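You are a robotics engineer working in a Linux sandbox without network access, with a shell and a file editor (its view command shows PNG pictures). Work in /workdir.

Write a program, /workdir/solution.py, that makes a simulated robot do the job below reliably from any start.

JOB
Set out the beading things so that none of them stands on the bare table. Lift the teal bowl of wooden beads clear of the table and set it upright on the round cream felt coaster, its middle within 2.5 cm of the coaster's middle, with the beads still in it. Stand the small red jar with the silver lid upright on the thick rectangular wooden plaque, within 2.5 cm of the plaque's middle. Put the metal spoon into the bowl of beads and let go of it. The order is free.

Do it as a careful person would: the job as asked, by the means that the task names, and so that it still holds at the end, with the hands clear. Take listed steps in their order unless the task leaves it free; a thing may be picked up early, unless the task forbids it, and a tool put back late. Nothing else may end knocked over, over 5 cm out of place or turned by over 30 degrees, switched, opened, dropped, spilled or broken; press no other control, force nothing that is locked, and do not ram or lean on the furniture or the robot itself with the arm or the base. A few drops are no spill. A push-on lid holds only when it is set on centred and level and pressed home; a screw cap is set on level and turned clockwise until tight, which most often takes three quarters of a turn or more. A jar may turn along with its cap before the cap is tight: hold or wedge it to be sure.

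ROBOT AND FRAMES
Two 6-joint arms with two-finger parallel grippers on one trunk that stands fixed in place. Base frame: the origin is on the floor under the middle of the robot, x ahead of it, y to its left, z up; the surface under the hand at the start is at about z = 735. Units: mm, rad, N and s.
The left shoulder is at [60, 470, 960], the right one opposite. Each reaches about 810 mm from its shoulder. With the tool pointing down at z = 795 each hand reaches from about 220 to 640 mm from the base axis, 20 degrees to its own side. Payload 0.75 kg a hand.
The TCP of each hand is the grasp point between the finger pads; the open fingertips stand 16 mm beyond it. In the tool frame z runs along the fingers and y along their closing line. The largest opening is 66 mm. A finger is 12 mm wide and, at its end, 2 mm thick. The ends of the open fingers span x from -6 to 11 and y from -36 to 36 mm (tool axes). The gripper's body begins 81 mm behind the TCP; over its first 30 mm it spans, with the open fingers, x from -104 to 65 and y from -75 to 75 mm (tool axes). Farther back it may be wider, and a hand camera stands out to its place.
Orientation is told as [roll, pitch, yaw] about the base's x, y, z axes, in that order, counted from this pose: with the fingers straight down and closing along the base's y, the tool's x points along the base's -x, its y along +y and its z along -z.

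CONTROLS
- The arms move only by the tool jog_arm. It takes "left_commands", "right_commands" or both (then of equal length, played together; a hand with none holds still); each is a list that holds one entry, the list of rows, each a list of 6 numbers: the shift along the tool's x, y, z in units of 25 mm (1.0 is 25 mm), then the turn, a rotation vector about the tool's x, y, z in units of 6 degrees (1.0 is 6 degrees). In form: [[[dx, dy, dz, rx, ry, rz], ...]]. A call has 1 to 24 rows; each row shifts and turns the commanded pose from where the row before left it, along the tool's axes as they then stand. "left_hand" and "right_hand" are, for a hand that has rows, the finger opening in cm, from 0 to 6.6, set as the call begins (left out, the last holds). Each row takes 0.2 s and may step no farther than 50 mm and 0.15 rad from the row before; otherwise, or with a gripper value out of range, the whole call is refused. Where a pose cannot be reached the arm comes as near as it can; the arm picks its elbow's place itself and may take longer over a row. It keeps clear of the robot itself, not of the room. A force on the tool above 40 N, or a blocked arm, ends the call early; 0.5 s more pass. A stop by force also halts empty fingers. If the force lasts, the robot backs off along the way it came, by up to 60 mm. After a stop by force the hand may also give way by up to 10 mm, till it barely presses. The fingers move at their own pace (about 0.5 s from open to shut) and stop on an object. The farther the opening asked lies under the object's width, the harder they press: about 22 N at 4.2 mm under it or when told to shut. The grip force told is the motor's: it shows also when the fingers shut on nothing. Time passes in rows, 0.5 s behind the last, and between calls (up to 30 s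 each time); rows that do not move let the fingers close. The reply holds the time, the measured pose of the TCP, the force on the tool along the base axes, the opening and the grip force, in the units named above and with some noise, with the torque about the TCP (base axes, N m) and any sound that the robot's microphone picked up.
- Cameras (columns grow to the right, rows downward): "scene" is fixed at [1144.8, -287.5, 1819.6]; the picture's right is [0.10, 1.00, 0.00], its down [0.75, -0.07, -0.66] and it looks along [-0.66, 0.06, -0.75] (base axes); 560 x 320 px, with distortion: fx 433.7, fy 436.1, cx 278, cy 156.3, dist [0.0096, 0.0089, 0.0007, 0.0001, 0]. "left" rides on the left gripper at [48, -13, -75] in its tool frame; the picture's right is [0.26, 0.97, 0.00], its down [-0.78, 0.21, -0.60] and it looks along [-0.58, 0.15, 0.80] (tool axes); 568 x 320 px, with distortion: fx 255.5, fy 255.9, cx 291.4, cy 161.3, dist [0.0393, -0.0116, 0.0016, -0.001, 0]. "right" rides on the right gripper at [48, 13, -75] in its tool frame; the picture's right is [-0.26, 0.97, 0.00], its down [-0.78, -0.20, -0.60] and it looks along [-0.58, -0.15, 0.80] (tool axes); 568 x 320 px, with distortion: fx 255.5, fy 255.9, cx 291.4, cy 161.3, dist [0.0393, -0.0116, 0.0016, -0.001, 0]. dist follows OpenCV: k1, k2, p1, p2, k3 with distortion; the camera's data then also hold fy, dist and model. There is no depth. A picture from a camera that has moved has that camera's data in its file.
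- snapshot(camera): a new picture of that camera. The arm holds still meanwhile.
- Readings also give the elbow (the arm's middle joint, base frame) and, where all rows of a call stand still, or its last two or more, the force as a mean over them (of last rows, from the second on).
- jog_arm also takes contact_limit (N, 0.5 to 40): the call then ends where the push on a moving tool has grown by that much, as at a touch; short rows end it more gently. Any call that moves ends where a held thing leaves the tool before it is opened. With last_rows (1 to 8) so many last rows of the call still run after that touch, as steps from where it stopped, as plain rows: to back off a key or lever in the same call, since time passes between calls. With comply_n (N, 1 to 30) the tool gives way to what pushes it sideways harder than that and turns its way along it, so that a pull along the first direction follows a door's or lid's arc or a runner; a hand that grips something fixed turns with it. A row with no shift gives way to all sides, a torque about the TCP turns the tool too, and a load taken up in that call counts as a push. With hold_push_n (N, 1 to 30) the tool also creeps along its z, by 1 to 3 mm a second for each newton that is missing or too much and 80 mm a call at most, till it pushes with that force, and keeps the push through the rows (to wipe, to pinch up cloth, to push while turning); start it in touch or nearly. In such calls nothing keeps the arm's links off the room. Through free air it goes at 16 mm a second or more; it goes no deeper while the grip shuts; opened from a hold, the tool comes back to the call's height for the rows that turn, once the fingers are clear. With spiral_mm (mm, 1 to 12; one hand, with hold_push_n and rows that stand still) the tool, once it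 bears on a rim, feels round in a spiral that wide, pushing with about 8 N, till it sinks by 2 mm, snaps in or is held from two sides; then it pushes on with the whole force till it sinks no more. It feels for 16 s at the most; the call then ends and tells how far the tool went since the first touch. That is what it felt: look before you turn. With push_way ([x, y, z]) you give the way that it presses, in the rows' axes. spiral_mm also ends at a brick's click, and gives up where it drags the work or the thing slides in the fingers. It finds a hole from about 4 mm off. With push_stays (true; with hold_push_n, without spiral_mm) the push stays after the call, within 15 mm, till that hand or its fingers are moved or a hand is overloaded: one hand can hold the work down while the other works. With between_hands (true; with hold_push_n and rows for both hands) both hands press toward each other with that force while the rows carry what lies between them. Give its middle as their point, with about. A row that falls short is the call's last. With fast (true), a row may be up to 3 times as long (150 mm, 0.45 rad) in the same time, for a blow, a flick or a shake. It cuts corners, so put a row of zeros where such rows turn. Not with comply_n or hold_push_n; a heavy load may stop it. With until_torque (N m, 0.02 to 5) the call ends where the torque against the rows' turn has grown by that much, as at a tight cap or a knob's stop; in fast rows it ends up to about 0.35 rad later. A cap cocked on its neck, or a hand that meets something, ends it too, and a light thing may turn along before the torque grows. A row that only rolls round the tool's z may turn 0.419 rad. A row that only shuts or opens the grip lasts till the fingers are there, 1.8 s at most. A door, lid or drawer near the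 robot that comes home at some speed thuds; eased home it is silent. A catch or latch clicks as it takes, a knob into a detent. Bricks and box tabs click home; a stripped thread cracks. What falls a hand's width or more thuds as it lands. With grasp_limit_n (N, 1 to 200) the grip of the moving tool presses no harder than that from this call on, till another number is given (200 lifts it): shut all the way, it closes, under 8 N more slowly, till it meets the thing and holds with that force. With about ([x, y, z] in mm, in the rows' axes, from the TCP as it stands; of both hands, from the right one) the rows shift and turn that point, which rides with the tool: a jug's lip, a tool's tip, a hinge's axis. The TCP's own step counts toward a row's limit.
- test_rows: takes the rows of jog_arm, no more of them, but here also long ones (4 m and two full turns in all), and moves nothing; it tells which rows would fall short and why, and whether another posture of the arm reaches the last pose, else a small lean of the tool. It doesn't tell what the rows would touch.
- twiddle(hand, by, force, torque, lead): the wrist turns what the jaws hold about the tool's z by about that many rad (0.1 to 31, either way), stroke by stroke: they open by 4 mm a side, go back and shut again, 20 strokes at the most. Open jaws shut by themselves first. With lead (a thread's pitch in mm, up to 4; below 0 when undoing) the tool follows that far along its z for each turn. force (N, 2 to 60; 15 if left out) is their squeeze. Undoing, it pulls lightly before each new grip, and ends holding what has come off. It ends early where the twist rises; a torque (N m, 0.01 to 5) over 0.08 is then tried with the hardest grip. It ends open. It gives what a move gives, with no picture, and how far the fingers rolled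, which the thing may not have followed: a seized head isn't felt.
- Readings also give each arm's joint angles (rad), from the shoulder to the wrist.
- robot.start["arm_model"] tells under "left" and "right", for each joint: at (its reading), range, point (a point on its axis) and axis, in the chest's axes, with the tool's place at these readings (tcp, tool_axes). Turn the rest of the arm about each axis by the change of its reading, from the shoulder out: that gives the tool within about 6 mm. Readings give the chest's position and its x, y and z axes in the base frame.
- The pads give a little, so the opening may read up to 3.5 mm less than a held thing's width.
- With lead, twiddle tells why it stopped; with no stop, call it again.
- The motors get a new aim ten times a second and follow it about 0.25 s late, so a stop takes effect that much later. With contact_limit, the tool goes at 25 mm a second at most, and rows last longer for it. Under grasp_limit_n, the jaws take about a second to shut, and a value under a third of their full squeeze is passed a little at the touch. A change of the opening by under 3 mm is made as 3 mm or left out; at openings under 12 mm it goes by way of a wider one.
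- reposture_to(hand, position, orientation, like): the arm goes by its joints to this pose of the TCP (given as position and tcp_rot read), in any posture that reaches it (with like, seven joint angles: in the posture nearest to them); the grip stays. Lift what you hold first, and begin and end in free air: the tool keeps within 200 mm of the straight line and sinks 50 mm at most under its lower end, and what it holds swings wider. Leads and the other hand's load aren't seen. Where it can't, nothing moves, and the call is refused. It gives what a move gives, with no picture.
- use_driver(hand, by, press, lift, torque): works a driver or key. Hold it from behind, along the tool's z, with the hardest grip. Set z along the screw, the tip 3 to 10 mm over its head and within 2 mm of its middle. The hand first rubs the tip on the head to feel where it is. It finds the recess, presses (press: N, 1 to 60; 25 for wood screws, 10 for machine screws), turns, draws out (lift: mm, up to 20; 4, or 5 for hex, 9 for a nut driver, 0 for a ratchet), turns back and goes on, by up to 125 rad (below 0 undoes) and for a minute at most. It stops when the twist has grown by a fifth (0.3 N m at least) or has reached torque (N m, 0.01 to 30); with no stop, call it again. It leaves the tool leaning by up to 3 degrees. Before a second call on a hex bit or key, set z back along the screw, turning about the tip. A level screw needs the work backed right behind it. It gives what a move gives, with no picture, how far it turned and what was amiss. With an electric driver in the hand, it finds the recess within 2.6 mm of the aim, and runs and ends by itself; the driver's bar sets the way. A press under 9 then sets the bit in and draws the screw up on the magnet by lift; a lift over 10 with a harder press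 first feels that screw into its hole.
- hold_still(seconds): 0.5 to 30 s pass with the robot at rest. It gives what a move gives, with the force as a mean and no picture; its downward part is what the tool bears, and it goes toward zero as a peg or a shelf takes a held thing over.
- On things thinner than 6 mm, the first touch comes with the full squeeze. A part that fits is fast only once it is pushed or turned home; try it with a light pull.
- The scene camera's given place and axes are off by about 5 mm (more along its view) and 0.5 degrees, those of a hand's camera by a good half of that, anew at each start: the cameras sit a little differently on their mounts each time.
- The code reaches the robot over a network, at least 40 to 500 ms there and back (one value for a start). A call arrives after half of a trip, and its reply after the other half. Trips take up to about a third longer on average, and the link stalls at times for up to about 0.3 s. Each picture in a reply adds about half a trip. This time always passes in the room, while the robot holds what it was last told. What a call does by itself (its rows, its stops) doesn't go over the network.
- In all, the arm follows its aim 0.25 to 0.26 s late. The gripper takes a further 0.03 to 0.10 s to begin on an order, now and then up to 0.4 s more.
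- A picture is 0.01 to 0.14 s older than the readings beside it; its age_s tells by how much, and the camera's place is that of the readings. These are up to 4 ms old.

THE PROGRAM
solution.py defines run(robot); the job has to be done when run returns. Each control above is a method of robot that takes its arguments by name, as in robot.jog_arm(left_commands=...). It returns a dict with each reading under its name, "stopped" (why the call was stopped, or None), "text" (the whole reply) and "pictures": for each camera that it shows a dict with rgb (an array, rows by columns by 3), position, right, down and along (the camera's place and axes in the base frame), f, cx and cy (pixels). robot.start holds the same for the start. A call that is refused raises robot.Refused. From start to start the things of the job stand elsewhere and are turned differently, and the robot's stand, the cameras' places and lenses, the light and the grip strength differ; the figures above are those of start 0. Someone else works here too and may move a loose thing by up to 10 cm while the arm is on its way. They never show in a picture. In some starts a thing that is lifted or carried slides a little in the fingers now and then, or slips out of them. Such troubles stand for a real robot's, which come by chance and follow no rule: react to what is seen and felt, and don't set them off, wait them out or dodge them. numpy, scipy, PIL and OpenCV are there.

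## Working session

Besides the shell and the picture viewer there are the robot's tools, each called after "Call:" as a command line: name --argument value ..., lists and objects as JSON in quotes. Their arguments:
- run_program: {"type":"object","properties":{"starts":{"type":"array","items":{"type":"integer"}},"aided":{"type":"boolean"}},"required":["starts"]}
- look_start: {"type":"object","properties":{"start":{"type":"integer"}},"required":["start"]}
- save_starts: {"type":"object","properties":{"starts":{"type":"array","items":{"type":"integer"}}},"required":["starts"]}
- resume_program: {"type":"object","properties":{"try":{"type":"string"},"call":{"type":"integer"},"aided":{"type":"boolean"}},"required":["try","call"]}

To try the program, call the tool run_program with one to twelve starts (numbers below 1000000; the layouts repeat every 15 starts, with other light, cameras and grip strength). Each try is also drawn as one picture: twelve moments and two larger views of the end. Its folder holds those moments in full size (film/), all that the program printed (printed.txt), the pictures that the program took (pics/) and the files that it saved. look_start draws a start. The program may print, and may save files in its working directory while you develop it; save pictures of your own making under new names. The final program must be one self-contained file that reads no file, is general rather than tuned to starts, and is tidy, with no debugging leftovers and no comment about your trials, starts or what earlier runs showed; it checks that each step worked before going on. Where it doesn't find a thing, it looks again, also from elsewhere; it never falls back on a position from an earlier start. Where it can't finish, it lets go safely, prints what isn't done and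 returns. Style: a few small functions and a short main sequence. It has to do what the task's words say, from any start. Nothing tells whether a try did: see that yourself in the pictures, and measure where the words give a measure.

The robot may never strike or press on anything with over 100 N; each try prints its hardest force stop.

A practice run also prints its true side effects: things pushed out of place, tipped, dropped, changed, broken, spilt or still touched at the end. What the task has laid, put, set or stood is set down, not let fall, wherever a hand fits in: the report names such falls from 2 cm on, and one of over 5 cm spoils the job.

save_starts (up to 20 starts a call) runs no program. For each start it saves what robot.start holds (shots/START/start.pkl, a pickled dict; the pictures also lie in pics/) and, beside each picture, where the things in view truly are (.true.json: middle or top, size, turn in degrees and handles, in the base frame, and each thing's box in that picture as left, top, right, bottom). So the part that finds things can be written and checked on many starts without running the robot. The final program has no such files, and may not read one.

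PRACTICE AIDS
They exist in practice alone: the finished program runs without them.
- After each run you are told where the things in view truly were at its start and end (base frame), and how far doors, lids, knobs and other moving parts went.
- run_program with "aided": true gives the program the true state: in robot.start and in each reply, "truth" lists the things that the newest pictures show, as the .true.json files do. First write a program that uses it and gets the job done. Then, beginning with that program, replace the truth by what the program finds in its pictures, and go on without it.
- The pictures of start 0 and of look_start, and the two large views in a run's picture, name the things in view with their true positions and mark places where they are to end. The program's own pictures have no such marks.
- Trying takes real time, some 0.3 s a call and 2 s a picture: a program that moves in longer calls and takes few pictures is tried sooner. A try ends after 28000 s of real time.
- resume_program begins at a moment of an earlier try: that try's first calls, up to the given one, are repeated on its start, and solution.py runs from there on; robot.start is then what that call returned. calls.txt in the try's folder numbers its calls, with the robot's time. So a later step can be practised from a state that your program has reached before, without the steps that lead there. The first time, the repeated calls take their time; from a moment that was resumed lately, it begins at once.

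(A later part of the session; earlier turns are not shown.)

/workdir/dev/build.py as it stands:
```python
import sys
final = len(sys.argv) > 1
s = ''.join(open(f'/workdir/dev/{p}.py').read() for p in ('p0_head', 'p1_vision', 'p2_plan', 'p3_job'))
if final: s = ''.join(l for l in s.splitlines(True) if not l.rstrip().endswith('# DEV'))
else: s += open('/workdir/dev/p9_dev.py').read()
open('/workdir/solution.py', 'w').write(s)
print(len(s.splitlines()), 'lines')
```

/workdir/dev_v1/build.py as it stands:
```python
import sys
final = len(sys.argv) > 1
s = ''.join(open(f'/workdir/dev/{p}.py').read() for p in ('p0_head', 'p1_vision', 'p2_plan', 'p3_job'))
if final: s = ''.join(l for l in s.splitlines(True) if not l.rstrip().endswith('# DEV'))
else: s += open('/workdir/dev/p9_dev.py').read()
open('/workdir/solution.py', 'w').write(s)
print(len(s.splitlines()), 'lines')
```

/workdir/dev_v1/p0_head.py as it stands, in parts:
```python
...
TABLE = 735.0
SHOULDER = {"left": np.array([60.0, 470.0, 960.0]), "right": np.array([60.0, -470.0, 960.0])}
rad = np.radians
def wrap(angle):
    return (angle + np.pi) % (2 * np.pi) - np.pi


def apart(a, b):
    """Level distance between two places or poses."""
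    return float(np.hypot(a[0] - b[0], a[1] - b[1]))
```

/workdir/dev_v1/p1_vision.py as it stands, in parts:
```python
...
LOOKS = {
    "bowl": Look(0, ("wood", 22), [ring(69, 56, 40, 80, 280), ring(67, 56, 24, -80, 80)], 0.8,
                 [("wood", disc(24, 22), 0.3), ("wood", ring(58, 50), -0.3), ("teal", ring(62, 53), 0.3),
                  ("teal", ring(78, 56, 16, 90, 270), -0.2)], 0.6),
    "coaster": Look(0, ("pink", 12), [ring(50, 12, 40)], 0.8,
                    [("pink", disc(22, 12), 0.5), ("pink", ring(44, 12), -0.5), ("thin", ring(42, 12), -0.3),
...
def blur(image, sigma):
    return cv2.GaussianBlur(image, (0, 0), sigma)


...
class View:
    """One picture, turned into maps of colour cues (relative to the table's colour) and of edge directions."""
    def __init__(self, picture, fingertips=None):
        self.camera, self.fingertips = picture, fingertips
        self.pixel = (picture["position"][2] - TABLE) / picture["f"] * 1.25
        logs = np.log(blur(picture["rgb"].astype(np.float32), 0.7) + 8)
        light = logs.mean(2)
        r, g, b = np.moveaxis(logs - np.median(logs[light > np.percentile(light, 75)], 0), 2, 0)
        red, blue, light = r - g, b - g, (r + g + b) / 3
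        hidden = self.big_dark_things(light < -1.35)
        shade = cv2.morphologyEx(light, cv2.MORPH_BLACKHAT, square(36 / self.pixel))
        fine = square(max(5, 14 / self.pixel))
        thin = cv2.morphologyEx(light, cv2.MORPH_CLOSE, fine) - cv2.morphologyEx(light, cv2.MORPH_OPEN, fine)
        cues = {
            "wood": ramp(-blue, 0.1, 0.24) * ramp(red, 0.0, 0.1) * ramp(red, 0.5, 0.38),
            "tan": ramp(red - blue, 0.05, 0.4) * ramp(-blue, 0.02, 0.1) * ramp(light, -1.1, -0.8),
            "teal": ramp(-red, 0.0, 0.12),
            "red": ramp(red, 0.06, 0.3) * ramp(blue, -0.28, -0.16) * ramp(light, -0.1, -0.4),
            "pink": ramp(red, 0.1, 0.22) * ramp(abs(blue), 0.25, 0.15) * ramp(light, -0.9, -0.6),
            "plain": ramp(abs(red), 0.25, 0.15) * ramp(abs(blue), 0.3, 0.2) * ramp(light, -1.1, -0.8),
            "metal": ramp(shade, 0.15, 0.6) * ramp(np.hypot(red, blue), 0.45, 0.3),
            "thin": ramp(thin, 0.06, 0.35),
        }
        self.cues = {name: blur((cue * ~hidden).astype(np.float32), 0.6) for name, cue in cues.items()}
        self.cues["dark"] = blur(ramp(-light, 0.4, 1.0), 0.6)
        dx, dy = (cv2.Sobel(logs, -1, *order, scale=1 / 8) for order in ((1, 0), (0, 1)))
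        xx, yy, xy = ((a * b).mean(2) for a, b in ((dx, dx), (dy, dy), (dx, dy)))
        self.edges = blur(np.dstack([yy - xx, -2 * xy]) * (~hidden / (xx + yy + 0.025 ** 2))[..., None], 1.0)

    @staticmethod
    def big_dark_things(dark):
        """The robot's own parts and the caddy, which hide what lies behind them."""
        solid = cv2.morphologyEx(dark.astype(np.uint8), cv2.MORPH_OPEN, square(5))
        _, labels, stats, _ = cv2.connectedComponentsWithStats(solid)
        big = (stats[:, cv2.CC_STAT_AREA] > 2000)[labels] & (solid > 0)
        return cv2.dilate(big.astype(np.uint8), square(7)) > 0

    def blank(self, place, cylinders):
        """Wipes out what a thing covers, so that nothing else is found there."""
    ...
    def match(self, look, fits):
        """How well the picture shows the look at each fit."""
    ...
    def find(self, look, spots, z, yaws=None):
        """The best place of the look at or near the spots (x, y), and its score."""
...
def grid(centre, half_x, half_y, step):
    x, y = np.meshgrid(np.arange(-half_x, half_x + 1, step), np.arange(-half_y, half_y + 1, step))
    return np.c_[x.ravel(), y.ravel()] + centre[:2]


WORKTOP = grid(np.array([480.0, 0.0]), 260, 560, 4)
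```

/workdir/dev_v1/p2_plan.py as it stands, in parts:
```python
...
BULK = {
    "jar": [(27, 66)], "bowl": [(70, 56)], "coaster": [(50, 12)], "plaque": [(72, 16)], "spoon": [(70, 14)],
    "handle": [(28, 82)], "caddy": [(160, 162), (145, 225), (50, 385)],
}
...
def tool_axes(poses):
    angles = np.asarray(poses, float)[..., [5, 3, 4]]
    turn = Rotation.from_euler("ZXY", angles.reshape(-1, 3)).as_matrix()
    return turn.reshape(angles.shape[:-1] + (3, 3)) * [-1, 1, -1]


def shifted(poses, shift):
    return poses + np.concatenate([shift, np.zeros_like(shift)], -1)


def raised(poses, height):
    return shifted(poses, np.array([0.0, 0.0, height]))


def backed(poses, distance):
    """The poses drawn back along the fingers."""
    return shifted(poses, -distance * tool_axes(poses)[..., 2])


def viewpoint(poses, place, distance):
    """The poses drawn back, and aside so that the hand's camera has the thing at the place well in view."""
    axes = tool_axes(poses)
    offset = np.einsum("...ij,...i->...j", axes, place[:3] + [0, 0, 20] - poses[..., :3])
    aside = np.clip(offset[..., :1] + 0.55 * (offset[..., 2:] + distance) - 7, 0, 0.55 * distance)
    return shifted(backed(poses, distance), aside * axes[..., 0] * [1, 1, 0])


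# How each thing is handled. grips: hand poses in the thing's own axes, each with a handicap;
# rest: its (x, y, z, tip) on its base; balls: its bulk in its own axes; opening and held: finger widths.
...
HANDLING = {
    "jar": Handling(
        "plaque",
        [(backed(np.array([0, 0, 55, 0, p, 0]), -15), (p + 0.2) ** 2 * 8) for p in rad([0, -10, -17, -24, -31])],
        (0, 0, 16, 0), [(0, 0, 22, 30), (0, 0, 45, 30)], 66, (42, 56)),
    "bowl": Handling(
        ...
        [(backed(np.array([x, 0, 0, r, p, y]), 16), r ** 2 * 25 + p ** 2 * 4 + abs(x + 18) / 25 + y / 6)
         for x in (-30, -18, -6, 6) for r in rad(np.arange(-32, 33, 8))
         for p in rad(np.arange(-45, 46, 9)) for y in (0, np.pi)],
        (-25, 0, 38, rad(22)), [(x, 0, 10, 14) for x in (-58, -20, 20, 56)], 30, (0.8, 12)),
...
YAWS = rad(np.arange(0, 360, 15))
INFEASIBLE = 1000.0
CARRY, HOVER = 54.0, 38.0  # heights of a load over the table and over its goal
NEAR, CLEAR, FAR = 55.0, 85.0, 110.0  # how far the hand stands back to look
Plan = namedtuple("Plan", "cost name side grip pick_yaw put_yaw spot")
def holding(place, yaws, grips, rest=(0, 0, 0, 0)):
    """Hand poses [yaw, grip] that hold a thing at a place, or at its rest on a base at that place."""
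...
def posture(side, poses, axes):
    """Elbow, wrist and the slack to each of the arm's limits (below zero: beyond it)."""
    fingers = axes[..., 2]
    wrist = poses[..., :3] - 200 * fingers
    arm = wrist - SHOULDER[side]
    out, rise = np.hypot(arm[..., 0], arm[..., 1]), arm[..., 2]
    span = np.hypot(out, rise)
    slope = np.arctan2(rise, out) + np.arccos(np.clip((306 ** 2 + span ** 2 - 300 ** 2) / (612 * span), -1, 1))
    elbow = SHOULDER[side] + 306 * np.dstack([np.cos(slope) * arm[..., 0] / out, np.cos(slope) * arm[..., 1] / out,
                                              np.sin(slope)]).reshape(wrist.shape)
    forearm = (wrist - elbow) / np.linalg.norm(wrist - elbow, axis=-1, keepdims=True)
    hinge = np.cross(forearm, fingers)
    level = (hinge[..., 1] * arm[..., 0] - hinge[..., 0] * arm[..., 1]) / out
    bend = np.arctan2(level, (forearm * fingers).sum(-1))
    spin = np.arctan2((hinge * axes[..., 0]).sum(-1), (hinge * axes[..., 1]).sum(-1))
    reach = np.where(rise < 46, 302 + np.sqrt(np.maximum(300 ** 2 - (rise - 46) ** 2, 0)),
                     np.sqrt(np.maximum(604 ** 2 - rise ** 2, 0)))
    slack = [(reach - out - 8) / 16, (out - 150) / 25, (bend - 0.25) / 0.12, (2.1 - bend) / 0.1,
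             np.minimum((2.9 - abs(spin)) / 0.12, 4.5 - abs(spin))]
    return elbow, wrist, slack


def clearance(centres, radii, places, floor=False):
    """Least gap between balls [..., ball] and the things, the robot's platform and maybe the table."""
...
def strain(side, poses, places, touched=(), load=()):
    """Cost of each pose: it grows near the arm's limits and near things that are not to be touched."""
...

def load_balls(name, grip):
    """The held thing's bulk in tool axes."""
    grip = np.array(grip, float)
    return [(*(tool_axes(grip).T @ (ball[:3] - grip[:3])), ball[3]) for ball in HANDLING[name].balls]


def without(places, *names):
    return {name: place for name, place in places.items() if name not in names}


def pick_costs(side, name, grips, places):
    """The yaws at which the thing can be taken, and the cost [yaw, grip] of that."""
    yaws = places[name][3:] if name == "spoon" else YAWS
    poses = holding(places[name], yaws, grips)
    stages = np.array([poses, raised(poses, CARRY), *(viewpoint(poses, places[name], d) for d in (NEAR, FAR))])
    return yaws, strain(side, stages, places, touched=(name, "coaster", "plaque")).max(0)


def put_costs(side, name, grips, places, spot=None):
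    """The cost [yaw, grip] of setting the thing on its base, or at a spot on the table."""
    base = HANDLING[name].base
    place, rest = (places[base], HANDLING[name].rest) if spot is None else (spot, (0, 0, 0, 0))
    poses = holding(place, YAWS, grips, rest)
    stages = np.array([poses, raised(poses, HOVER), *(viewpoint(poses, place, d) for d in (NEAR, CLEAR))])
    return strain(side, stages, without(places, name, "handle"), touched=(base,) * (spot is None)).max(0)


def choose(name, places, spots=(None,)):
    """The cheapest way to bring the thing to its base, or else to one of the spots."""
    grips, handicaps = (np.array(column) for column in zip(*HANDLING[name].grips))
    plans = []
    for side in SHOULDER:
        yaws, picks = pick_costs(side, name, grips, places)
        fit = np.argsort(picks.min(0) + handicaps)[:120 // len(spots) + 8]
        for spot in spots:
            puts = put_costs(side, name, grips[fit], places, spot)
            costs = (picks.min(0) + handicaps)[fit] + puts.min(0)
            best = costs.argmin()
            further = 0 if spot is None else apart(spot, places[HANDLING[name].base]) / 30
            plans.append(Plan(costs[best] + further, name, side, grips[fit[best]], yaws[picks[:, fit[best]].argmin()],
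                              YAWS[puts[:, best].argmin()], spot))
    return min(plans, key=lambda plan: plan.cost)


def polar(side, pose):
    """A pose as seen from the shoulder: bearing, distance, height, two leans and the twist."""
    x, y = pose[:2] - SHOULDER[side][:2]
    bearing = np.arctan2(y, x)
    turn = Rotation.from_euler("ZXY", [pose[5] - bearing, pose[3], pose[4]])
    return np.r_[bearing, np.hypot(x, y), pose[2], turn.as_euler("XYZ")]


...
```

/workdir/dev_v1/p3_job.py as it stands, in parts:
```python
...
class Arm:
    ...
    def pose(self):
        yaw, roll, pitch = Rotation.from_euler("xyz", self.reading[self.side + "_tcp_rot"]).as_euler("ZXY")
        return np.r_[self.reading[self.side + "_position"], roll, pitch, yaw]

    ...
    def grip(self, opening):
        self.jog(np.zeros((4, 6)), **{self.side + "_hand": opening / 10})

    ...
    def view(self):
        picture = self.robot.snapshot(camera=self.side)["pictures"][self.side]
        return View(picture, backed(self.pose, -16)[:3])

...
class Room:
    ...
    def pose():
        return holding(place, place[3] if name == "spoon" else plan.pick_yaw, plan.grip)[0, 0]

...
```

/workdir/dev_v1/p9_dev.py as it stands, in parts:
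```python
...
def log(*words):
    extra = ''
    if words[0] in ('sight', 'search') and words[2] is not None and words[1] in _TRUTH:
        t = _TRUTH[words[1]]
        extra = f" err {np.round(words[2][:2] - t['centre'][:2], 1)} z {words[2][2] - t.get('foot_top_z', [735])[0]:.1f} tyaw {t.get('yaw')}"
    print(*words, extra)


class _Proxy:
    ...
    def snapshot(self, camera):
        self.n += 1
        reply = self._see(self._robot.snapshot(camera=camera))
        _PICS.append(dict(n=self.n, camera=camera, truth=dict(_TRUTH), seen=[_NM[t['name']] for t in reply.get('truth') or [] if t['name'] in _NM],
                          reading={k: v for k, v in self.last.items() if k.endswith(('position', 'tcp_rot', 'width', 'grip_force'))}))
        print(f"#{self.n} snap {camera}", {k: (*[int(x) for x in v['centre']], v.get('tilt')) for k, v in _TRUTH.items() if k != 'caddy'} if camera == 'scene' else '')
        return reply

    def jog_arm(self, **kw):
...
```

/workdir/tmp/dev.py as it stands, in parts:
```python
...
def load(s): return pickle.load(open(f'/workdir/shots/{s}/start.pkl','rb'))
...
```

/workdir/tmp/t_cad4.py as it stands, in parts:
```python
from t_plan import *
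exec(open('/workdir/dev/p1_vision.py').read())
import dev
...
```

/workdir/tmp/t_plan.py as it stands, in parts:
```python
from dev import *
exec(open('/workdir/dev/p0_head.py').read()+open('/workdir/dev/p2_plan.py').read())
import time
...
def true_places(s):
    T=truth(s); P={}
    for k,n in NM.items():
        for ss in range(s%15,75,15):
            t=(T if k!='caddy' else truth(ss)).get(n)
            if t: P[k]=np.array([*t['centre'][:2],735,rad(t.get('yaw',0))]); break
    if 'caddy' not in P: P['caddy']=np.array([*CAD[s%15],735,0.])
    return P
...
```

```bash
cd /workdir; cp tmp/p1_c.py dev/p1_vision.py; python - <<'E'
p='/workdir/dev/p1_vision.py'; s=open(p).read()
old=s[s.index("        self.edges = blur(np.dstack"):s.index("    @staticmethod")]
s=s.replace(old,'''        gain = (~hidden | (fingertips is None)) / (xx + yy + 0.025 ** 2)
        self.edges = blur(np.dstack([yy - xx, -2 * xy]) * gain[..., None], 1.0)

''')
open(p,'w').write(s)

p='/workdir/dev/p2_plan.py'; s=open(p).read()
old=s[s.index("def viewpoint("):s.index("# How each thing is handled")]
s=s.replace(old,'''def viewpoint(poses, place, height):
    """The poses raised, and moved aside so that the hand's camera has the thing at the place well in view."""
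    poses, axes = raised(poses, height), tool_axes(poses)
    camera, ray = poses[..., :3] + axes @ [48, 0, -75], axes @ [-0.42, 0, 1]
    aside = place[:3] + [0, 0, 20] - camera
    aside -= ray * aside[..., 2:] / np.minimum(ray[..., 2:], -0.1)
    aside[..., 2] = 0
    return shifted(poses, aside / np.maximum(1, np.linalg.norm(aside, axis=-1, keepdims=True) / (height + 10)))


''')
s=s.replace("for p in rad([0, -10, -17, -24, -31])]","for p in rad(np.arange(-45, 1, 7.5))]")
s=s.replace('''NEAR, CLEAR, FAR = 55.0, 85.0, 110.0  # how far the hand stands back to look''','''NEAR, FAR = 58.0, 110.0  # how far the hand is raised to look''')
s=s.replace('''    slack = [(reach - out - 8) / 16, (out - 150) / 25,''','''    slack = [(reach - out - 13) / 9, (reach - out - 13) / 14, (out - 150) / 25,''')
old=s[s.index("def pick_costs("):s.index("def polar(")]
s=s.replace(old,'''def pick_costs(side, name, grips, places):
    """The yaws at which the thing can be taken, and the cost [yaw, grip] of that."""
    yaws = places[name][3:] if name == "spoon" else YAWS
    poses = holding(places[name], yaws, grips)
    stages = np.array([poses, raised(poses, NEAR), *(viewpoint(poses, places[name], d) for d in (NEAR, FAR))])
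    return yaws, strain(side, stages, places, touched=(name, "coaster", "plaque")).max(0)


def put_costs(side, name, grips, places, spot=None):
    """The cost [yaw, grip] of setting the thing on its base, or at a spot on the table."""
    base = HANDLING[name].base
    place, rest = (places[base], HANDLING[name].rest) if spot is None else (spot, (0, 0, 0, 0))
    poses = holding(place, YAWS, grips, rest)
    stages = np.array([poses, raised(poses, NEAR), viewpoint(poses, place, NEAR)])
    return strain(side, stages, without(places, name, "handle"), touched=(base,) * (spot is None)).max(0)


def choose(name, places, spots=(None,), sides=tuple(SHOULDER), whim=0.0):
    """The cheapest way to bring the thing to its base, or to one of the spots. A whim varies the choice."""
    grips, handicaps = (np.array(column) for column in zip(*HANDLING[name].grips))
    plans = []
    for side in sides:
        yaws, picks = pick_costs(side, name, grips, places)
        picks += handicaps + whim * RANDOM.random(picks.shape)
        fit = np.argsort(picks.min(0))[:120 // len(spots) + 8]
        for spot in spots:
            puts = put_costs(side, name, grips[fit], places, spot)
            costs = picks.min(0)[fit] + puts.min(0)
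            best = costs.argmin()
            further = 0 if spot is None else apart(spot, places[HANDLING[name].base]) / 30
            plans.append(Plan(costs[best] + further, name, side, grips[fit[best]], yaws[picks[:, fit[best]].argmin()],
                              YAWS[puts[:, best].argmin()], spot))
    return min(plans, key=lambda plan: plan.cost)


''')
s=s.replace('''INFEASIBLE = 1000.0
''','''INFEASIBLE = 1000.0
RANDOM = np.random.default_rng(0)
''')
old=s[s.index("def polar("):]
s=s.replace(old,'''def polar(side, pose, order="XYZ"):
    """A pose as seen from the shoulder: bearing, distance, height and three angles."""
    x, y = pose[:2] - SHOULDER[side][:2]
    bearing = np.arctan2(y, x)
    turn = Rotation.from_euler("ZXY", [pose[5] - bearing, pose[3], pose[4]])
    return np.r_[bearing, np.hypot(x, y), pose[2], turn.as_euler(order)]


def between(side, start, goal, count, detour=(0, 0, 0), keep_level=False):
    """Poses from start to goal that swing round the shoulder, with a detour in bearing, distance and height."""
    order, share = "ZXY" if keep_level else "XYZ", np.linspace(0, 1, count + 1)[:, None]
    path = (1 - share) * polar(side, start, order) + share * polar(side, goal, order)
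    bearing, distance, z = (path[:, :3] + np.minimum(1, 4 * np.minimum(share, 1 - share)) * detour).T
    yaw, roll, pitch = Rotation.from_euler(order, path[:, 3:]).as_euler("ZXY").T
    x, y = SHOULDER[side][:2]
    return np.c_[x + distance * np.cos(bearing), y + distance * np.sin(bearing), z, roll, pitch, yaw + bearing]


def route(side, start, goal, places, load=None):
    """The easiest free path. A load, given by its plan, is kept low, so that it cannot fall far."""
    detours = np.array([(swing, out, up) for swing in (0, -0.25, 0.25) for out in (0, -50, 50, -100, 100, -160)
                        for up in (0, 20, 45, 90, 140)])
    keep_level = load is not None and load.name != "spoon"
    paths = np.array([between(side, start, goal, 16, detour, keep_level) for detour in detours])
    if load:
        costs = strain(side, paths[:, 1:-1], without(places, load.name, "handle"), load=load_balls(load))
    else:
        costs = strain(side, paths[:, 1:-1], places)
    fuss = abs(detours - [0, 0, 0 if load else 20]) @ [6, 0.015, 0.15 if load else 0.01]
    return paths[(costs.max(1) + costs.mean(1) + fuss).argmin()]

''')
old=s[s.index("def load_balls("):s.index("def without(")]
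s=s.replace(old,'''def load_balls(plan):
    """The held thing's bulk in tool axes."""
    return [(*(tool_axes(plan.grip).T @ (ball[:3] - plan.grip[:3])), ball[3]) for ball in HANDLING[plan.name].balls]


''')
open(p,'w').write(s)
E
cat > tmp/t_plan3.py <<'E'
from t_plan import true_places
import time
exec(''.join(open(f'/workdir/dev/{p}.py').read() for p in ('p0_head','p1_vision','p2_plan')))
def span(side,pose):
    return np.linalg.norm(pose[:3]-200*tool_axes(pose)[:,2]-SHOULDER[side])
def show(p,P):
    if p.cost>1000: return f'{p.name} -'.ljust(58)
    h=HANDLING[p.name]; a=holding(P[p.name],p.pick_yaw,p.grip)[0,0]; b=holding(P[h.base],p.put_yaw,p.grip,h.rest)[0,0]
    lean=lambda q: np.degrees(np.arccos(-tool_axes(q)[2,2]))
    return f"{p.name} {p.side[0]} {p.cost:4.1f} x{p.grip[0]:3.0f} {np.degrees(p.grip[3:]).round().astype(int)} span {max(span(p.side,a),span(p.side,raised(a,54))):3.0f} {max(span(p.side,b),span(p.side,raised(b,54))):3.0f} lean {lean(a):2.0f} {lean(b):2.0f}".ljust(58)
for s in range(15):
    P=true_places(s); out=[]
    out.append(show(choose('jar',P),P)); P['jar']=P['plaque']+[0,0,16,0]
    out.append(show(choose('bowl',P),P))
    o2=[show(choose('spoon',P),P)]; P['bowl']=P['coaster']+[0,0,12,0]
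    o2.append(show(choose('spoon',P),P))
    print('%2d'%s,' | '.join(out)); print('  ',' | '.join(o2))
E
cd tmp; python t_plan3.py
```

```text
 0 jar r  1.3 x  4 [  0 -15   0] span 365 545 lean 15 15      | bowl r  0.7 x  0 [16  0  0] span 397 399 lean 16 16       
   spoon r  3.6 x  6 [0 0 0] span 509 528 lean  0 22          | spoon r  2.1 x-21 [ -8   9 180] span 538 436 lean 12 15   
 1 jar r  1.3 x  4 [  0 -15   0] span 335 479 lean 15 15      | bowl r  0.5 x  0 [16  0  0] span 503 356 lean 16 16       
   spoon r  4.0 x-25 [  8 -27   0] span 554 496 lean 28  9    | spoon r  4.2 x-25 [  8 -27   0] span 554 351 lean 28  9   
 2 jar r  1.2 x  2 [ 0 -7  0] span 391 518 lean  8  8         | bowl r  0.5 x  0 [16  0  0] span 496 333 lean 16 16       
   spoon r  6.5 x-35 [-16 -18   0] span 564 530 lean 24 16    | spoon r  6.5 x-35 [-16 -18   0] span 564 319 lean 24 16   
 3 jar r  6.4 x 11 [  0 -45   0] span 375 556 lean 45 45      | bowl r  0.5 x  0 [16  0  0] span 515 399 lean 16 16       
   spoon l  6.1 x  9 [  8  -9 180] span 558 427 lean 12 32    | spoon l 14.3 x 13 [ 0 27  0] span 490 562 lean 27 49      
 4 jar r  1.6 x  4 [  0 -15   0] span 340 548 lean 15 15      | bowl r  0.3 x  0 [16  0  0] span 468 316 lean 16 16       
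   spoon l 12.2 x 13 [16 27  0] span 547 519 lean 31 51       | spoon l 30.8 x 13 [32 27  0] span 501 570 lean 41 58      
 5 jar r  1.7 x  4 [  0 -15   0] span 250 491 lean 15 15      | bowl r  0.4 x  0 [16  0  0] span 470 314 lean 16 16       
   spoon r 13.7 x 13 [24 27  0] span 559 510 lean 36 54       | spoon r 14.8 x 13 [24 27  0] span 559 466 lean 36 54      
 6 jar r  3.6 x  7 [  0 -30   0] span 466 570 lean 30 30      | bowl l  0.7 x  0 [16  0  0] span 430 521 lean 16 16       
   spoon l 17.9 x  3 [  8   9 180] span 584 447 lean 12 15    | spoon l  7.6 x-35 [ 24  18 180] span 548 544 lean 30 23   
 7 jar r  1.2 x  6 [  0 -22   0] span 353 518 lean 23 23      | bowl l  1.3 x  0 [16  0  0] span 459 535 lean 16 16       
   spoon -                                                    | spoon -                                                   
 8 jar r  1.3 x  4 [  0 -15   0] span 377 540 lean 15 15      | bowl r  0.5 x  0 [16  0  0] span 512 407 lean 16 16       
   spoon l  8.1 x 11 [ 0 18  0] span 546 507 lean 18 40       | spoon l  8.0 x 11 [ 0 18  0] span 546 531 lean 18 40      
 9 jar r  1.2 x  6 [  0 -22   0] span 388 542 lean 23 23      | bowl l  3.3 x  0 [-16 -24   0] span 393 550 lean 29 29    
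   spoon l  5.6 x -3 [16  9  0] span 557 481 lean 18 35       | spoon l  9.9 x 11 [16 18  0] span 552 558 lean 24 43      
10 jar r  1.7 x  6 [  0 -22   0] span 366 557 lean 23 23      | bowl r  0.5 x  0 [16  0  0] span 501 334 lean 16 16       
   spoon l  6.2 x  6 [  8   0 180] span 557 463 lean  8 23    | spoon r 17.4 x-35 [-32 -18   0] span 569 416 lean 36 30   
11 jar r  1.1 x  6 [  0 -22   0] span 327 502 lean 23 23      | bowl l  2.0 x  0 [16  0  0] span 392 546 lean 16 16       
   spoon l 12.2 x  6 [ 24   0 180] span 565 396 lean 24 32    | spoon l 12.4 x -6 [ 24   0 180] span 570 555 lean 24 32   
12 jar r  1.6 x  4 [  0 -15   0] span 255 535 lean 15 15      | bowl r  0.5 x  0 [-16   0   0] span 489 426 lean 16 16    
   spoon r  4.1 x-37 [ -8 -27   0] span 545 530 lean 28  9    | spoon r  4.0 x-37 [ -8 -27   0] span 545 321 lean 28  9   
13 jar r  3.4 x  7 [  0 -30   0] span 458 568 lean 30 30      | bowl l  1.1 x  0 [16  0  0] span 354 484 lean 16 16       
   spoon l  2.8 x  9 [0 9 0] span 508 343 lean  9 31          | spoon l  3.5 x  9 [0 9 0] span 508 520 lean  9 31         
14 jar r  1.9 x  6 [  0 -22   0] span 307 552 lean 23 23      | bowl r  1.2 x  0 [16  0  0] span 529 361 lean 16 16       
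   spoon -                                                    | spoon -                                                   
```

```bash
cd /workdir; cat > dev/p3_job.py <<'E'
# ---------------------------------------------------------------- acting

class Trouble(Exception):
    """A step did not go as planned: look again and start it anew."""


class Arm:
    def __init__(self, robot, side):
        self.robot, self.side, self.reading = robot, side, robot.start
        out = np.sign(SHOULDER[side][1])
        self.home = np.r_[330, out * 446, 1070, 0, rad(-25), out * rad(-20)]
        self.lookout = np.r_[330, out * 170, 1070, 0, rad(5), out * rad(-20)]

    @property
    def pose(self):
        yaw, roll, pitch = Rotation.from_euler("xyz", self.reading[self.side + "_tcp_rot"]).as_euler("ZXY")
        return np.r_[self.reading[self.side + "_position"], roll, pitch, yaw]

    def holds(self, name):
        low, high = HANDLING[name].held
        return low < self.reading[self.side + "_grip_width"] < high and self.reading[self.side + "_grip_force"] > 8

    def jog(self, rows, **options):
        try:
            self.reading = self.robot.jog_arm(**{self.side + "_commands": [rows.tolist()]}, **options)
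        except self.robot.Refused as refusal:
            raise Trouble(refusal)
        if self.reading["stopped"]:
            raise Trouble(self.reading["stopped"])

    def grip(self, opening):
        """Sets the fingers. A stop by force halts them, so that is tried again."""
        for _ in range(3):
            with suppress(Trouble):
                return self.jog(np.zeros((4, 6)), **{self.side + "_hand": opening / 10})
        raise Trouble("the fingers do not move")

    def follow(self, path, pace=20):
        """Runs through the poses, at up to pace mm a row."""
        poses = [self.pose]
        for goal in path:
            change = abs(polar(self.side, goal) - polar(self.side, poses[-1]))
            count = max(np.linalg.norm((goal - poses[-1])[:3]) / pace, (change[0] + change[3:].sum()) / 0.13)
            poses.extend(between(self.side, poses[-1], goal, int(count) + 1)[1:])
        axes = tool_axes(poses)
        inward = axes[:-1].transpose(0, 2, 1)
        rows = np.hstack([np.einsum("nij,nj->ni", inward, np.diff(poses, axis=0)[:, :3]) / 25,
                          Rotation.from_matrix(inward @ axes[1:]).as_rotvec() / rad(6)])
        for part in np.array_split(rows, (len(rows) + 23) // 24):
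            self.jog(part)

    def move(self, goal, within):
        """Goes to a near pose, and makes up for what the joints' friction swallows."""
        for _ in range(4):
            if np.linalg.norm((goal - self.pose)[:3]) < within:
                return
            self.follow([goal], 12)
        if np.linalg.norm((goal - self.pose)[:3]) > within + 8:
            raise Trouble("the hand did not arrive")

    def travel(self, goal, places, load=None, within=10):
        if np.linalg.norm((goal - self.pose)[:3]) > within:
            self.follow(route(self.side, self.pose, goal, places, load)[1:], 20 if load else 35)
            self.move(goal, within)

    def step(self, over, rise):
        """A short step up or down that also steers the hand over a pose."""
        error = np.r_[(over - self.pose)[:2], 0, wrap(over - self.pose)[3:]]
        self.follow([raised(self.pose + 0.4 * error, rise)])

    def lower(self, goal, beyond):
        """Steps down over the goal till something bears the hand, or it is that far beyond the goal."""
        heights, forces = [self.pose[2]], []
        while heights[-1] > goal[2] - beyond and len(heights) < 60:
            self.step(goal, -3)
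            heights.append(self.pose[2])
            if heights[0] - heights[-1] > 4 or len(heights) > 9:  # the joints' slack is taken up
                forces.append(self.reading[self.side + "_wrist_force"][2])
                steps, push = (2, 6) if heights[-1] < goal[2] + 8 else (3, 14)
                if len(forces) > steps and (heights[-1 - steps] - heights[-1] < steps
                                            or forces[-1] > np.median(forces) + push):
                    break
        log("lower", np.round(np.array(heights[-7:]) - goal[2], 1), np.array(forces[-5:]), np.median(forces), len(heights))  # DEV

    def withdraw(self):
        """Rises straight up till the fingers are above the things."""
        start = self.pose
        for _ in range(24):
            if self.pose[2] < TABLE + 110:
                self.step(start, 7)

    def view(self):
        picture = self.robot.snapshot(camera=self.side)["pictures"][self.side]
        return View(picture, backed(self.pose, -16)[:3])

    def sight(self, name, place, reach):
        """The thing's place as the hand's camera shows it, within reach of where it is expected."""
        look = LOOKS[name]
        yaws = place[3] + rad(np.arange(-15, 16, 5)) if look.period else None
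        found, score = self.view().find(look, grid(place, reach, reach, 3), place[2], yaws)
        log("sight", name, found, round(score, 2))  # DEV
        if score < 0.8 * look.least:
            raise Trouble(f"the {name} is not where it should be")
        return np.r_[found[:2], place[2], found[3] if look.period else place[3]]


class Room:
    """Where the things are, as far as the cameras have shown."""
    THINGS = ["caddy", "plaque", "jar", "bowl", "coaster", "spoon"]

    def __init__(self, robot):
        self.robot, self.arms = robot, {side: Arm(robot, side) for side in SHOULDER}
        self.places, self.scores, self.scene = {}, {}, None
        self.offset = np.zeros(3)  # from the scene camera's reckoning to the hand's
        self.whim = 0.0

    def missing(self):
        known = set(self.places) | ({"spoon"} if "handle" in self.places else set())
        return [name for name in self.THINGS if name not in known]

    def undone(self):
        def done(name, base):
            if name == "spoon":
                return "handle" in self.places
            return {name, base} <= set(self.places) and apart(self.places[name], self.places[base]) < 17

        return [name for name, handling in HANDLING.items() if not done(name, handling.base)]

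    def search(self, view, name, spots):
        """The best place of a thing in a view, on the table or on its base, and its score."""
        for other, place in without(self.places, name, "handle").items():
            if {name, other} not in ({"jar", "plaque"}, {"bowl", "coaster"}):
                spots = spots[np.hypot(*(spots - place[:2]).T) > BULK[other][0][0] - 5]
        place, score = view.find(LOOKS[name], spots, TABLE)
        base = self.places.get(HANDLING[name].base) if name in ("jar", "bowl") else None
        if place is not None and base is not None and apart(place, base) < 55:
            place, score = view.find(LOOKS[name], grid(place, 24, 24, 4), TABLE + HANDLING[name].rest[2])
        log("search", name, place, round(score, 2))  # DEV
        return place, score

    def note(self, view, names):
        """Finds the things in a view. A known one counts as moved only where it shows clearly better elsewhere."""
        moved = False
        if "caddy" in self.places:
            view.blank(self.places["caddy"], BULK["caddy"])
        for name in names:
            known, least = self.places.get(name), LOOKS[name].least
            if known is not None:
                stay = view.match(LOOKS[name], np.r_[known, 0, 0][None])[0]
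                least = max(least, stay + 0.15, 0.7 * self.scores[name])
            place, score = self.search(view, name, WORKTOP if known is None else grid(known, 128, 128, 4))
            if score > least and (known is None or apart(place, known) > 10 or abs(np.sin(place - known)[3]) > 0.2):
                self.places[name], moved = place, known is not None or moved
                self.scores.setdefault(name, score)
                if name == "bowl":
                    self.places.pop("handle", None)
                if name == "caddy":
                    view.blank(place, BULK[name])
        return moved

    def glance(self, *names):
        """Takes a scene picture. True if one of the things has moved."""
        picture = self.robot.snapshot(camera="scene")["pictures"]["scene"]
        self.scene = View({**picture, "position": picture["position"] + self.offset})
        return self.note(self.scene, names)

    def align(self, name, place):
        """Shifts all places so that this thing stands where a hand has seen it."""
        shift = np.r_[(place - self.places[name])[:2], 0, 0]
        self.places = {other: known + shift for other, known in self.places.items()}
        self.offset += shift[:3]

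    def park(self):
        for arm in self.arms.values():
            arm.withdraw()
            if arm.reading[arm.side + "_grip_width"] < 60:
                arm.grip(66)
            arm.travel(arm.home, self.places, within=25)

    def peek(self):
        """Looks into the bowl from above for the spoon."""
        bowl, plan = self.places["bowl"], choose("bowl", self.places, whim=self.whim)
        arm = self.arms[plan.side]
        arm.travel(viewpoint(holding(bowl, plan.pick_yaw, plan.grip)[0, 0], bowl, FAR), self.places)
        place, score = arm.view().find(LOOKS["handle"], grid(bowl, 21, 21, 3), bowl[2])
        log("peek", None if place is None else place - bowl * [1, 1, 1, 0], round(score, 2))  # DEV
        if score > LOOKS["handle"].least:
            self.places["handle"] = place - 70 * np.r_[np.cos(place[3]), np.sin(place[3]), 0, 0]
        self.park()

    def survey(self):
        """With the hands out of the way, looks for all things: by the scene camera, then by those of the hands."""
        self.park()
        self.glance(*(name for name in self.THINGS[1:] if name in self.places))
        self.note(self.scene, [name for name in self.missing() if name != "spoon"])
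        if "spoon" in self.missing() and "spoon" in self.scores and {"bowl", "coaster"} <= set(self.places):
            self.peek()
        self.note(self.scene, self.missing())
        for arm, pose in [(arm, getattr(arm, post)) for post in ("home", "lookout") for arm in self.arms.values()]:
            if self.missing():
                arm.travel(pose, self.places, within=25)
                self.note(arm.view(), self.missing())
                self.park()

    def free_spots(self, name):
        """Places on the bare table, well away from the other things."""
        spots = grid(np.array([450.0, 0.0]), 150, 400, 50)
        spots = np.c_[spots, np.full(len(spots), TABLE), np.zeros((len(spots), 3))]
        bare = self.scene.match(LOOKS["bare table"], spots) > LOOKS["bare table"].least
        return spots[bare & (clearance(spots[:, None, :3], 85, without(self.places, name)) > 0), :4]


def next_thing(room):
    """The spoon goes in before the bowl is moved, where that is clearly easier."""
    undone, places = room.undone(), room.places
    if undone == ["bowl", "spoon"] and {"bowl", "coaster", "spoon"} <= set(places):
        later = {**places, "bowl": places["coaster"] + [0, 0, HANDLING["bowl"].rest[2], 0]}
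        if choose("spoon", places).cost + 6 < min(choose("spoon", later).cost, INFEASIBLE):
            return "spoon"
    return undone[0]


def make_plan(room, name):
    """A way to the thing's base. It is first set aside if it covers that base, or if one grip cannot do the move."""
    base = HANDLING[name].base
    if {name, base} - set(room.places):
        raise Trouble(f"the {name} or the {base} is not to be seen")
    plan = choose(name, room.places, whim=room.whim)
    covers = name != "spoon" and apart(room.places[name], room.places[base]) < BULK[name][0][0] + 45
    if not covers and plan.cost < INFEASIBLE:
        arm, (place, pose) = room.arms[plan.side], goal_of(plan, room.places)
        arm.travel(viewpoint(pose, place, NEAR), room.places)
        room.align(base, arm.sight(base, place, 42))
        plan = choose(name, room.places, sides=[plan.side], whim=room.whim)
    if covers or plan.cost > INFEASIBLE:
        room.park()
        plan = choose(name, room.places, room.free_spots(name), whim=room.whim)
    log("plan", plan.name, plan.side, round(plan.cost, 1), plan.grip[:3], np.degrees([*plan.grip[3:], plan.pick_yaw, plan.put_yaw]), plan.spot, "off", room.offset)  # DEV
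    if plan.cost > INFEASIBLE:
        raise Trouble(f"the {name} is out of reach")
    return plan


def goal_of(plan, places):
    """The place on which the thing is to be set, and the hand's pose that does so."""
    handling = HANDLING[plan.name]
    place, rest = (places[handling.base], handling.rest) if plan.spot is None else (plan.spot, (0, 0, 0, 0))
    return place, holding(place, plan.put_yaw, plan.grip, rest)[0, 0]


def take(room, arm, plan):
    """Closes in on the thing under the hand's camera and grips it. Returns the hand's pose."""
    name, place = plan.name, room.places[plan.name]

    def pose():
        return holding(place, place[3] if name == "spoon" else plan.pick_yaw, plan.grip)[0, 0]

    arm.travel(viewpoint(pose(), place, FAR), room.places)
    if room.glance(HANDLING[name].base, name):
        raise Trouble("something has been moved")
    place = arm.sight(name, place, 48)
    arm.move(viewpoint(pose(), place, NEAR), within=6)
    place = arm.sight(name, place, 18)
    arm.grip(HANDLING[name].opening)
    arm.move(raised(pose(), NEAR - 20 * (name == "spoon")), within=6)
    arm.lower(pose(), 12 if name == "spoon" else -1.5)
    log("grasp", name, pose(), arm.pose - pose())  # DEV
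    if arm.pose[2] > pose()[2] + 18:
        raise Trouble(f"the fingers have landed on the {name}")
    if name == "spoon":
        arm.grip(14)
        arm.step(arm.pose, -3)
    arm.grip(0)
    return pose()


def deliver(room, arm, plan):
    """Lifts the gripped thing, carries it over its goal and sets it down."""
    name = plan.name

    def check_grip():
        if not arm.holds(name):
            raise Trouble(f"the {name} is not in the fingers")

    check_grip()
    arm.move(raised(arm.pose, CARRY), within=6)
    for _ in range(3):
        check_grip()
        pose = goal_of(plan, room.places)[1]
        arm.travel(raised(pose, HOVER), room.places, plan, within=5)
        if not room.glance(HANDLING[name].base):
            break
    check_grip()
    arm.lower(pose, 3 if name == "spoon" and plan.spot is None else 12)
    log("put", name, pose, arm.pose - pose)  # DEV


def put_back(room, arm, plan, pose):
    """After a mishap, sets what the hand still holds down where it was taken, or else where it is."""
    with suppress(Trouble):
        arm.travel(raised(pose, HOVER), room.places, plan)
    with suppress(Trouble):
        arm.lower(np.r_[arm.pose[:2], pose[2], arm.pose[3:]], 12)


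def transfer(room, plan):
    """Moves a thing as planned, lets go of it and looks where it came to rest."""
    name, arm = plan.name, room.arms[plan.side]
    pose = take(room, arm, plan)
    try:
        deliver(room, arm, plan)
    except Trouble:
        if arm.holds(name):
            put_back(room, arm, plan, pose)
        raise
    finally:
        room.places = without(room.places, name, *["handle"] * (name == "bowl"))
        arm.grip(HANDLING[name].opening)
    arm.withdraw()
    if plan.spot is not None or name != "spoon":
        place = goal_of(plan, room.places)[0]
        place = np.r_[place[:2], TABLE + HANDLING[name].rest[2] * (plan.spot is None), plan.put_yaw]
        arm.move(viewpoint(arm.pose, place, 15), within=15)
        room.places[name] = arm.sight(name, place, 36)


def run(robot):
    room = Room(robot)
    room.note(View(robot.start["pictures"]["scene"]), ["caddy"])
    lookouts(room)  # DEV
    for _ in range(14):
        try:
            room.survey()
            if not room.undone():
                return
            transfer(room, make_plan(room, next_thing(room)))
        except Trouble as trouble:
            print("Trying again:", trouble)
            room.whim += 1.5
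    with suppress(Trouble):
        room.park()
    print("Not done:", ", ".join(room.undone()))
E
cat >> dev/p9_dev.py <<'E'


def lookouts(room):
    room.park()
    arm = room.arms['left']
    arm.view(); arm.grip(0); arm.view(); arm.grip(66)
    arm.travel(arm.lookout, room.places, within=25); arm.view()
E
python - <<'E'
p='/workdir/dev/p2_plan.py'; s=open(p).read()
s=s.replace("np.linalg.norm(aside, axis=-1, keepdims=True) / (height + 10)))","np.linalg.norm(aside, axis=-1, keepdims=True) / 70))")
open(p,'w').write(s)
E
cat > tmp/t_plan4.py <<'E'
exec(open('t_plan3.py').read().split('for s in range(15)')[0])
for s in (4,5,7,14):
    P=true_places(s); P['jar']=P['plaque']+[0,0,16,0]; P['bowl']=P['coaster']+[0,0,12,0]
    print(s,{k:v.round(1).tolist() for k,v in P.items() if k in('spoon','bowl','caddy')})
    spots = grid(np.array([450.0, 0.0]), 150, 400, 50); spots = np.c_[spots, np.full(len(spots), TABLE), np.zeros((len(spots), 1))]
    for side in SHOULDER:
        p=choose('spoon',P,spots[clearance(spots[:, None, :3], 85, without(P, 'spoon')) > 0],sides=[side])
        a=holding(P['spoon'],p.pick_yaw,p.grip)[0,0]
        print('  ',side,round(p.cost,1),p.grip[:3].round(),np.degrees(p.grip[3:]).round(),'span',span(side,a).round(),p.spot,np.degrees(p.put_yaw))
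        Q=dict(P,spoon=np.r_[p.spot[:3],p.put_yaw]); print('      then',show(choose('spoon',Q),Q))
E
cd tmp; python t_plan4.py
```

```text
4 {'bowl': [305.0, -221.0, 747.0, -3.1], 'spoon': [560.0, 134.0, 735.0, -2.3], 'caddy': [604.0, 335.0, 735.0, 0.0]}
   left 14.4 [13. -4. 14.] [16. 27.  0.] span 547.0 [350. -50. 735.   0.] 150.0
      then spoon r  1.7 x-18 [0 0 0] span 514 398 lean  0 22         
   right 13110.4 [17. -0. 11.] [  0. -45. 180.] span 630.0 [ 400. -350.  735.    0.] 255.00000000000003
      then spoon r  2.4 x-18 [-8  0  0] span 398 404 lean  8 23      
5 {'bowl': [395.0, -351.0, 747.0, 1.8], 'spoon': [527.0, 30.0, 735.0, -1.5], 'caddy': [604.0, 235.0, 735.0, 0.0]}
   left 22.5 [ 3. -8. 13.] [32. -9.  0.] span 551.0 [ 350. -100.  735.    0.] 225.0
      then spoon r  1.2 x-21 [  0   9 180] span 523 362 lean  9 13   
   right 15.8 [13. -6. 13.] [24. 27.  0.] span 559.0 [ 350. -200.  735.    0.] 119.99999999999999
      then spoon r  2.2 x-15 [0 9 0] span 402 410 lean  9 31         
7 {'bowl': [371.0, -93.0, 747.0, 1.4], 'spoon': [639.0, -87.0, 735.0, -2.6], 'caddy': [704.0, 335.0, 735.0, 0.0]}
   left 21386.6 [11. -8. 13.] [-32. -18. 180.] span 681.0 [300.  50. 735.   0.] 105.00000000000001
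      then spoon r  3.3 x-18 [-8  0  0] span 541 509 lean  8 23      
   right 15.6 [15.  2. 13.] [  8. -36. 180.] span 562.0 [ 400. -250.  735.    0.] 285.0
      then spoon r  2.3 x-15 [0 9 0] span 403 510 lean  9 31         
14 {'bowl': [342.0, -192.0, 747.0, 1.5], 'spoon': [593.0, -9.0, 735.0, 2.4], 'caddy': [604.0, 336.0, 735.0, 0.0]}
   left 21.8 [17. -0. 11.] [  0. -45. 180.] span 563.0 [450. -50. 735.   0.] 150.0
      then spoon r  3.3 x-18 [-8  0  0] span 550 443 lean  8 23      
   right 4300.8 [ 9.  8. 13.] [-32.   9.   0.] span 589.0 [ 350. -350.  735.    0.] 270.0
      then spoon r  2.3 x-15 [0 9 0] span 311 469 lean  9 31         
```

```bash
cd /workdir; sed -i 's/for r in rad(np.arange(-32, 33, 8))/for r in rad(np.arange(-40, 41, 8))/; s/for p in rad(np.arange(-45, 46, 9))/for p in rad(np.arange(-54, 55, 9))/' dev/p2_plan.py; python dev/build.py; cd tmp; python t_plan3.py | grep spoon
```

```text
846 lines
   spoon r  3.6 x  6 [0 0 0] span 509 528 lean  0 22          | spoon r  2.1 x-21 [ -8   9 180] span 538 436 lean 12 15   
   spoon r  3.9 x-25 [  8 -27   0] span 554 496 lean 28  9    | spoon r  4.1 x-25 [  8 -27   0] span 554 351 lean 28  9   
   spoon r  7.0 x-25 [-16 -27   0] span 561 518 lean 31 15    | spoon r  7.2 x-25 [-16 -27   0] span 561 300 lean 31 15   
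   spoon l  6.1 x  9 [  8  -9 180] span 558 415 lean 12 32    | spoon l 14.5 x 11 [-16  18   0] span 530 576 lean 24 43   
   spoon l 12.5 x 13 [16 27  0] span 547 519 lean 31 51       | spoon l 30.0 x 13 [32 27  0] span 501 570 lean 41 58      
   spoon r 13.8 x 13 [24 27  0] span 559 510 lean 36 54       | spoon r 14.8 x 13 [24 27  0] span 559 466 lean 36 54      
   spoon l 17.9 x  3 [  8   9 180] span 584 447 lean 12 15    | spoon l  7.5 x-35 [ 24  18 180] span 548 544 lean 30 23   
   spoon -                                                    | spoon -                                                   
   spoon l  7.9 x 11 [ 0 18  0] span 546 507 lean 18 40       | spoon l  7.8 x 11 [ 0 18  0] span 546 531 lean 18 40      
   spoon l  5.8 x -3 [16  9  0] span 557 376 lean 18 35       | spoon l 10.7 x  9 [24  9  0] span 527 566 lean 26 39      
   spoon l  6.2 x  6 [  8   0 180] span 557 463 lean  8 23    | spoon r 18.6 x-37 [ 24  27 180] span 575 425 lean 36 22   
   spoon l 12.2 x  6 [ 24   0 180] span 565 396 lean 24 32    | spoon l 12.4 x -6 [ 24   0 180] span 570 555 lean 24 32   
   spoon r  4.0 x-37 [ -8 -27   0] span 545 530 lean 28  9    | spoon r  3.9 x-37 [ -8 -27   0] span 545 321 lean 28  9   
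   spoon l  2.8 x  9 [0 9 0] span 508 343 lean  9 31          | spoon l  3.5 x  9 [0 9 0] span 508 520 lean  9 31         
   spoon r 26.2 x  9 [-40   9   0] span 567 554 lean 41 50    | spoon r 24.6 x  9 [-40   9   0] span 567 468 lean 41 50   
```

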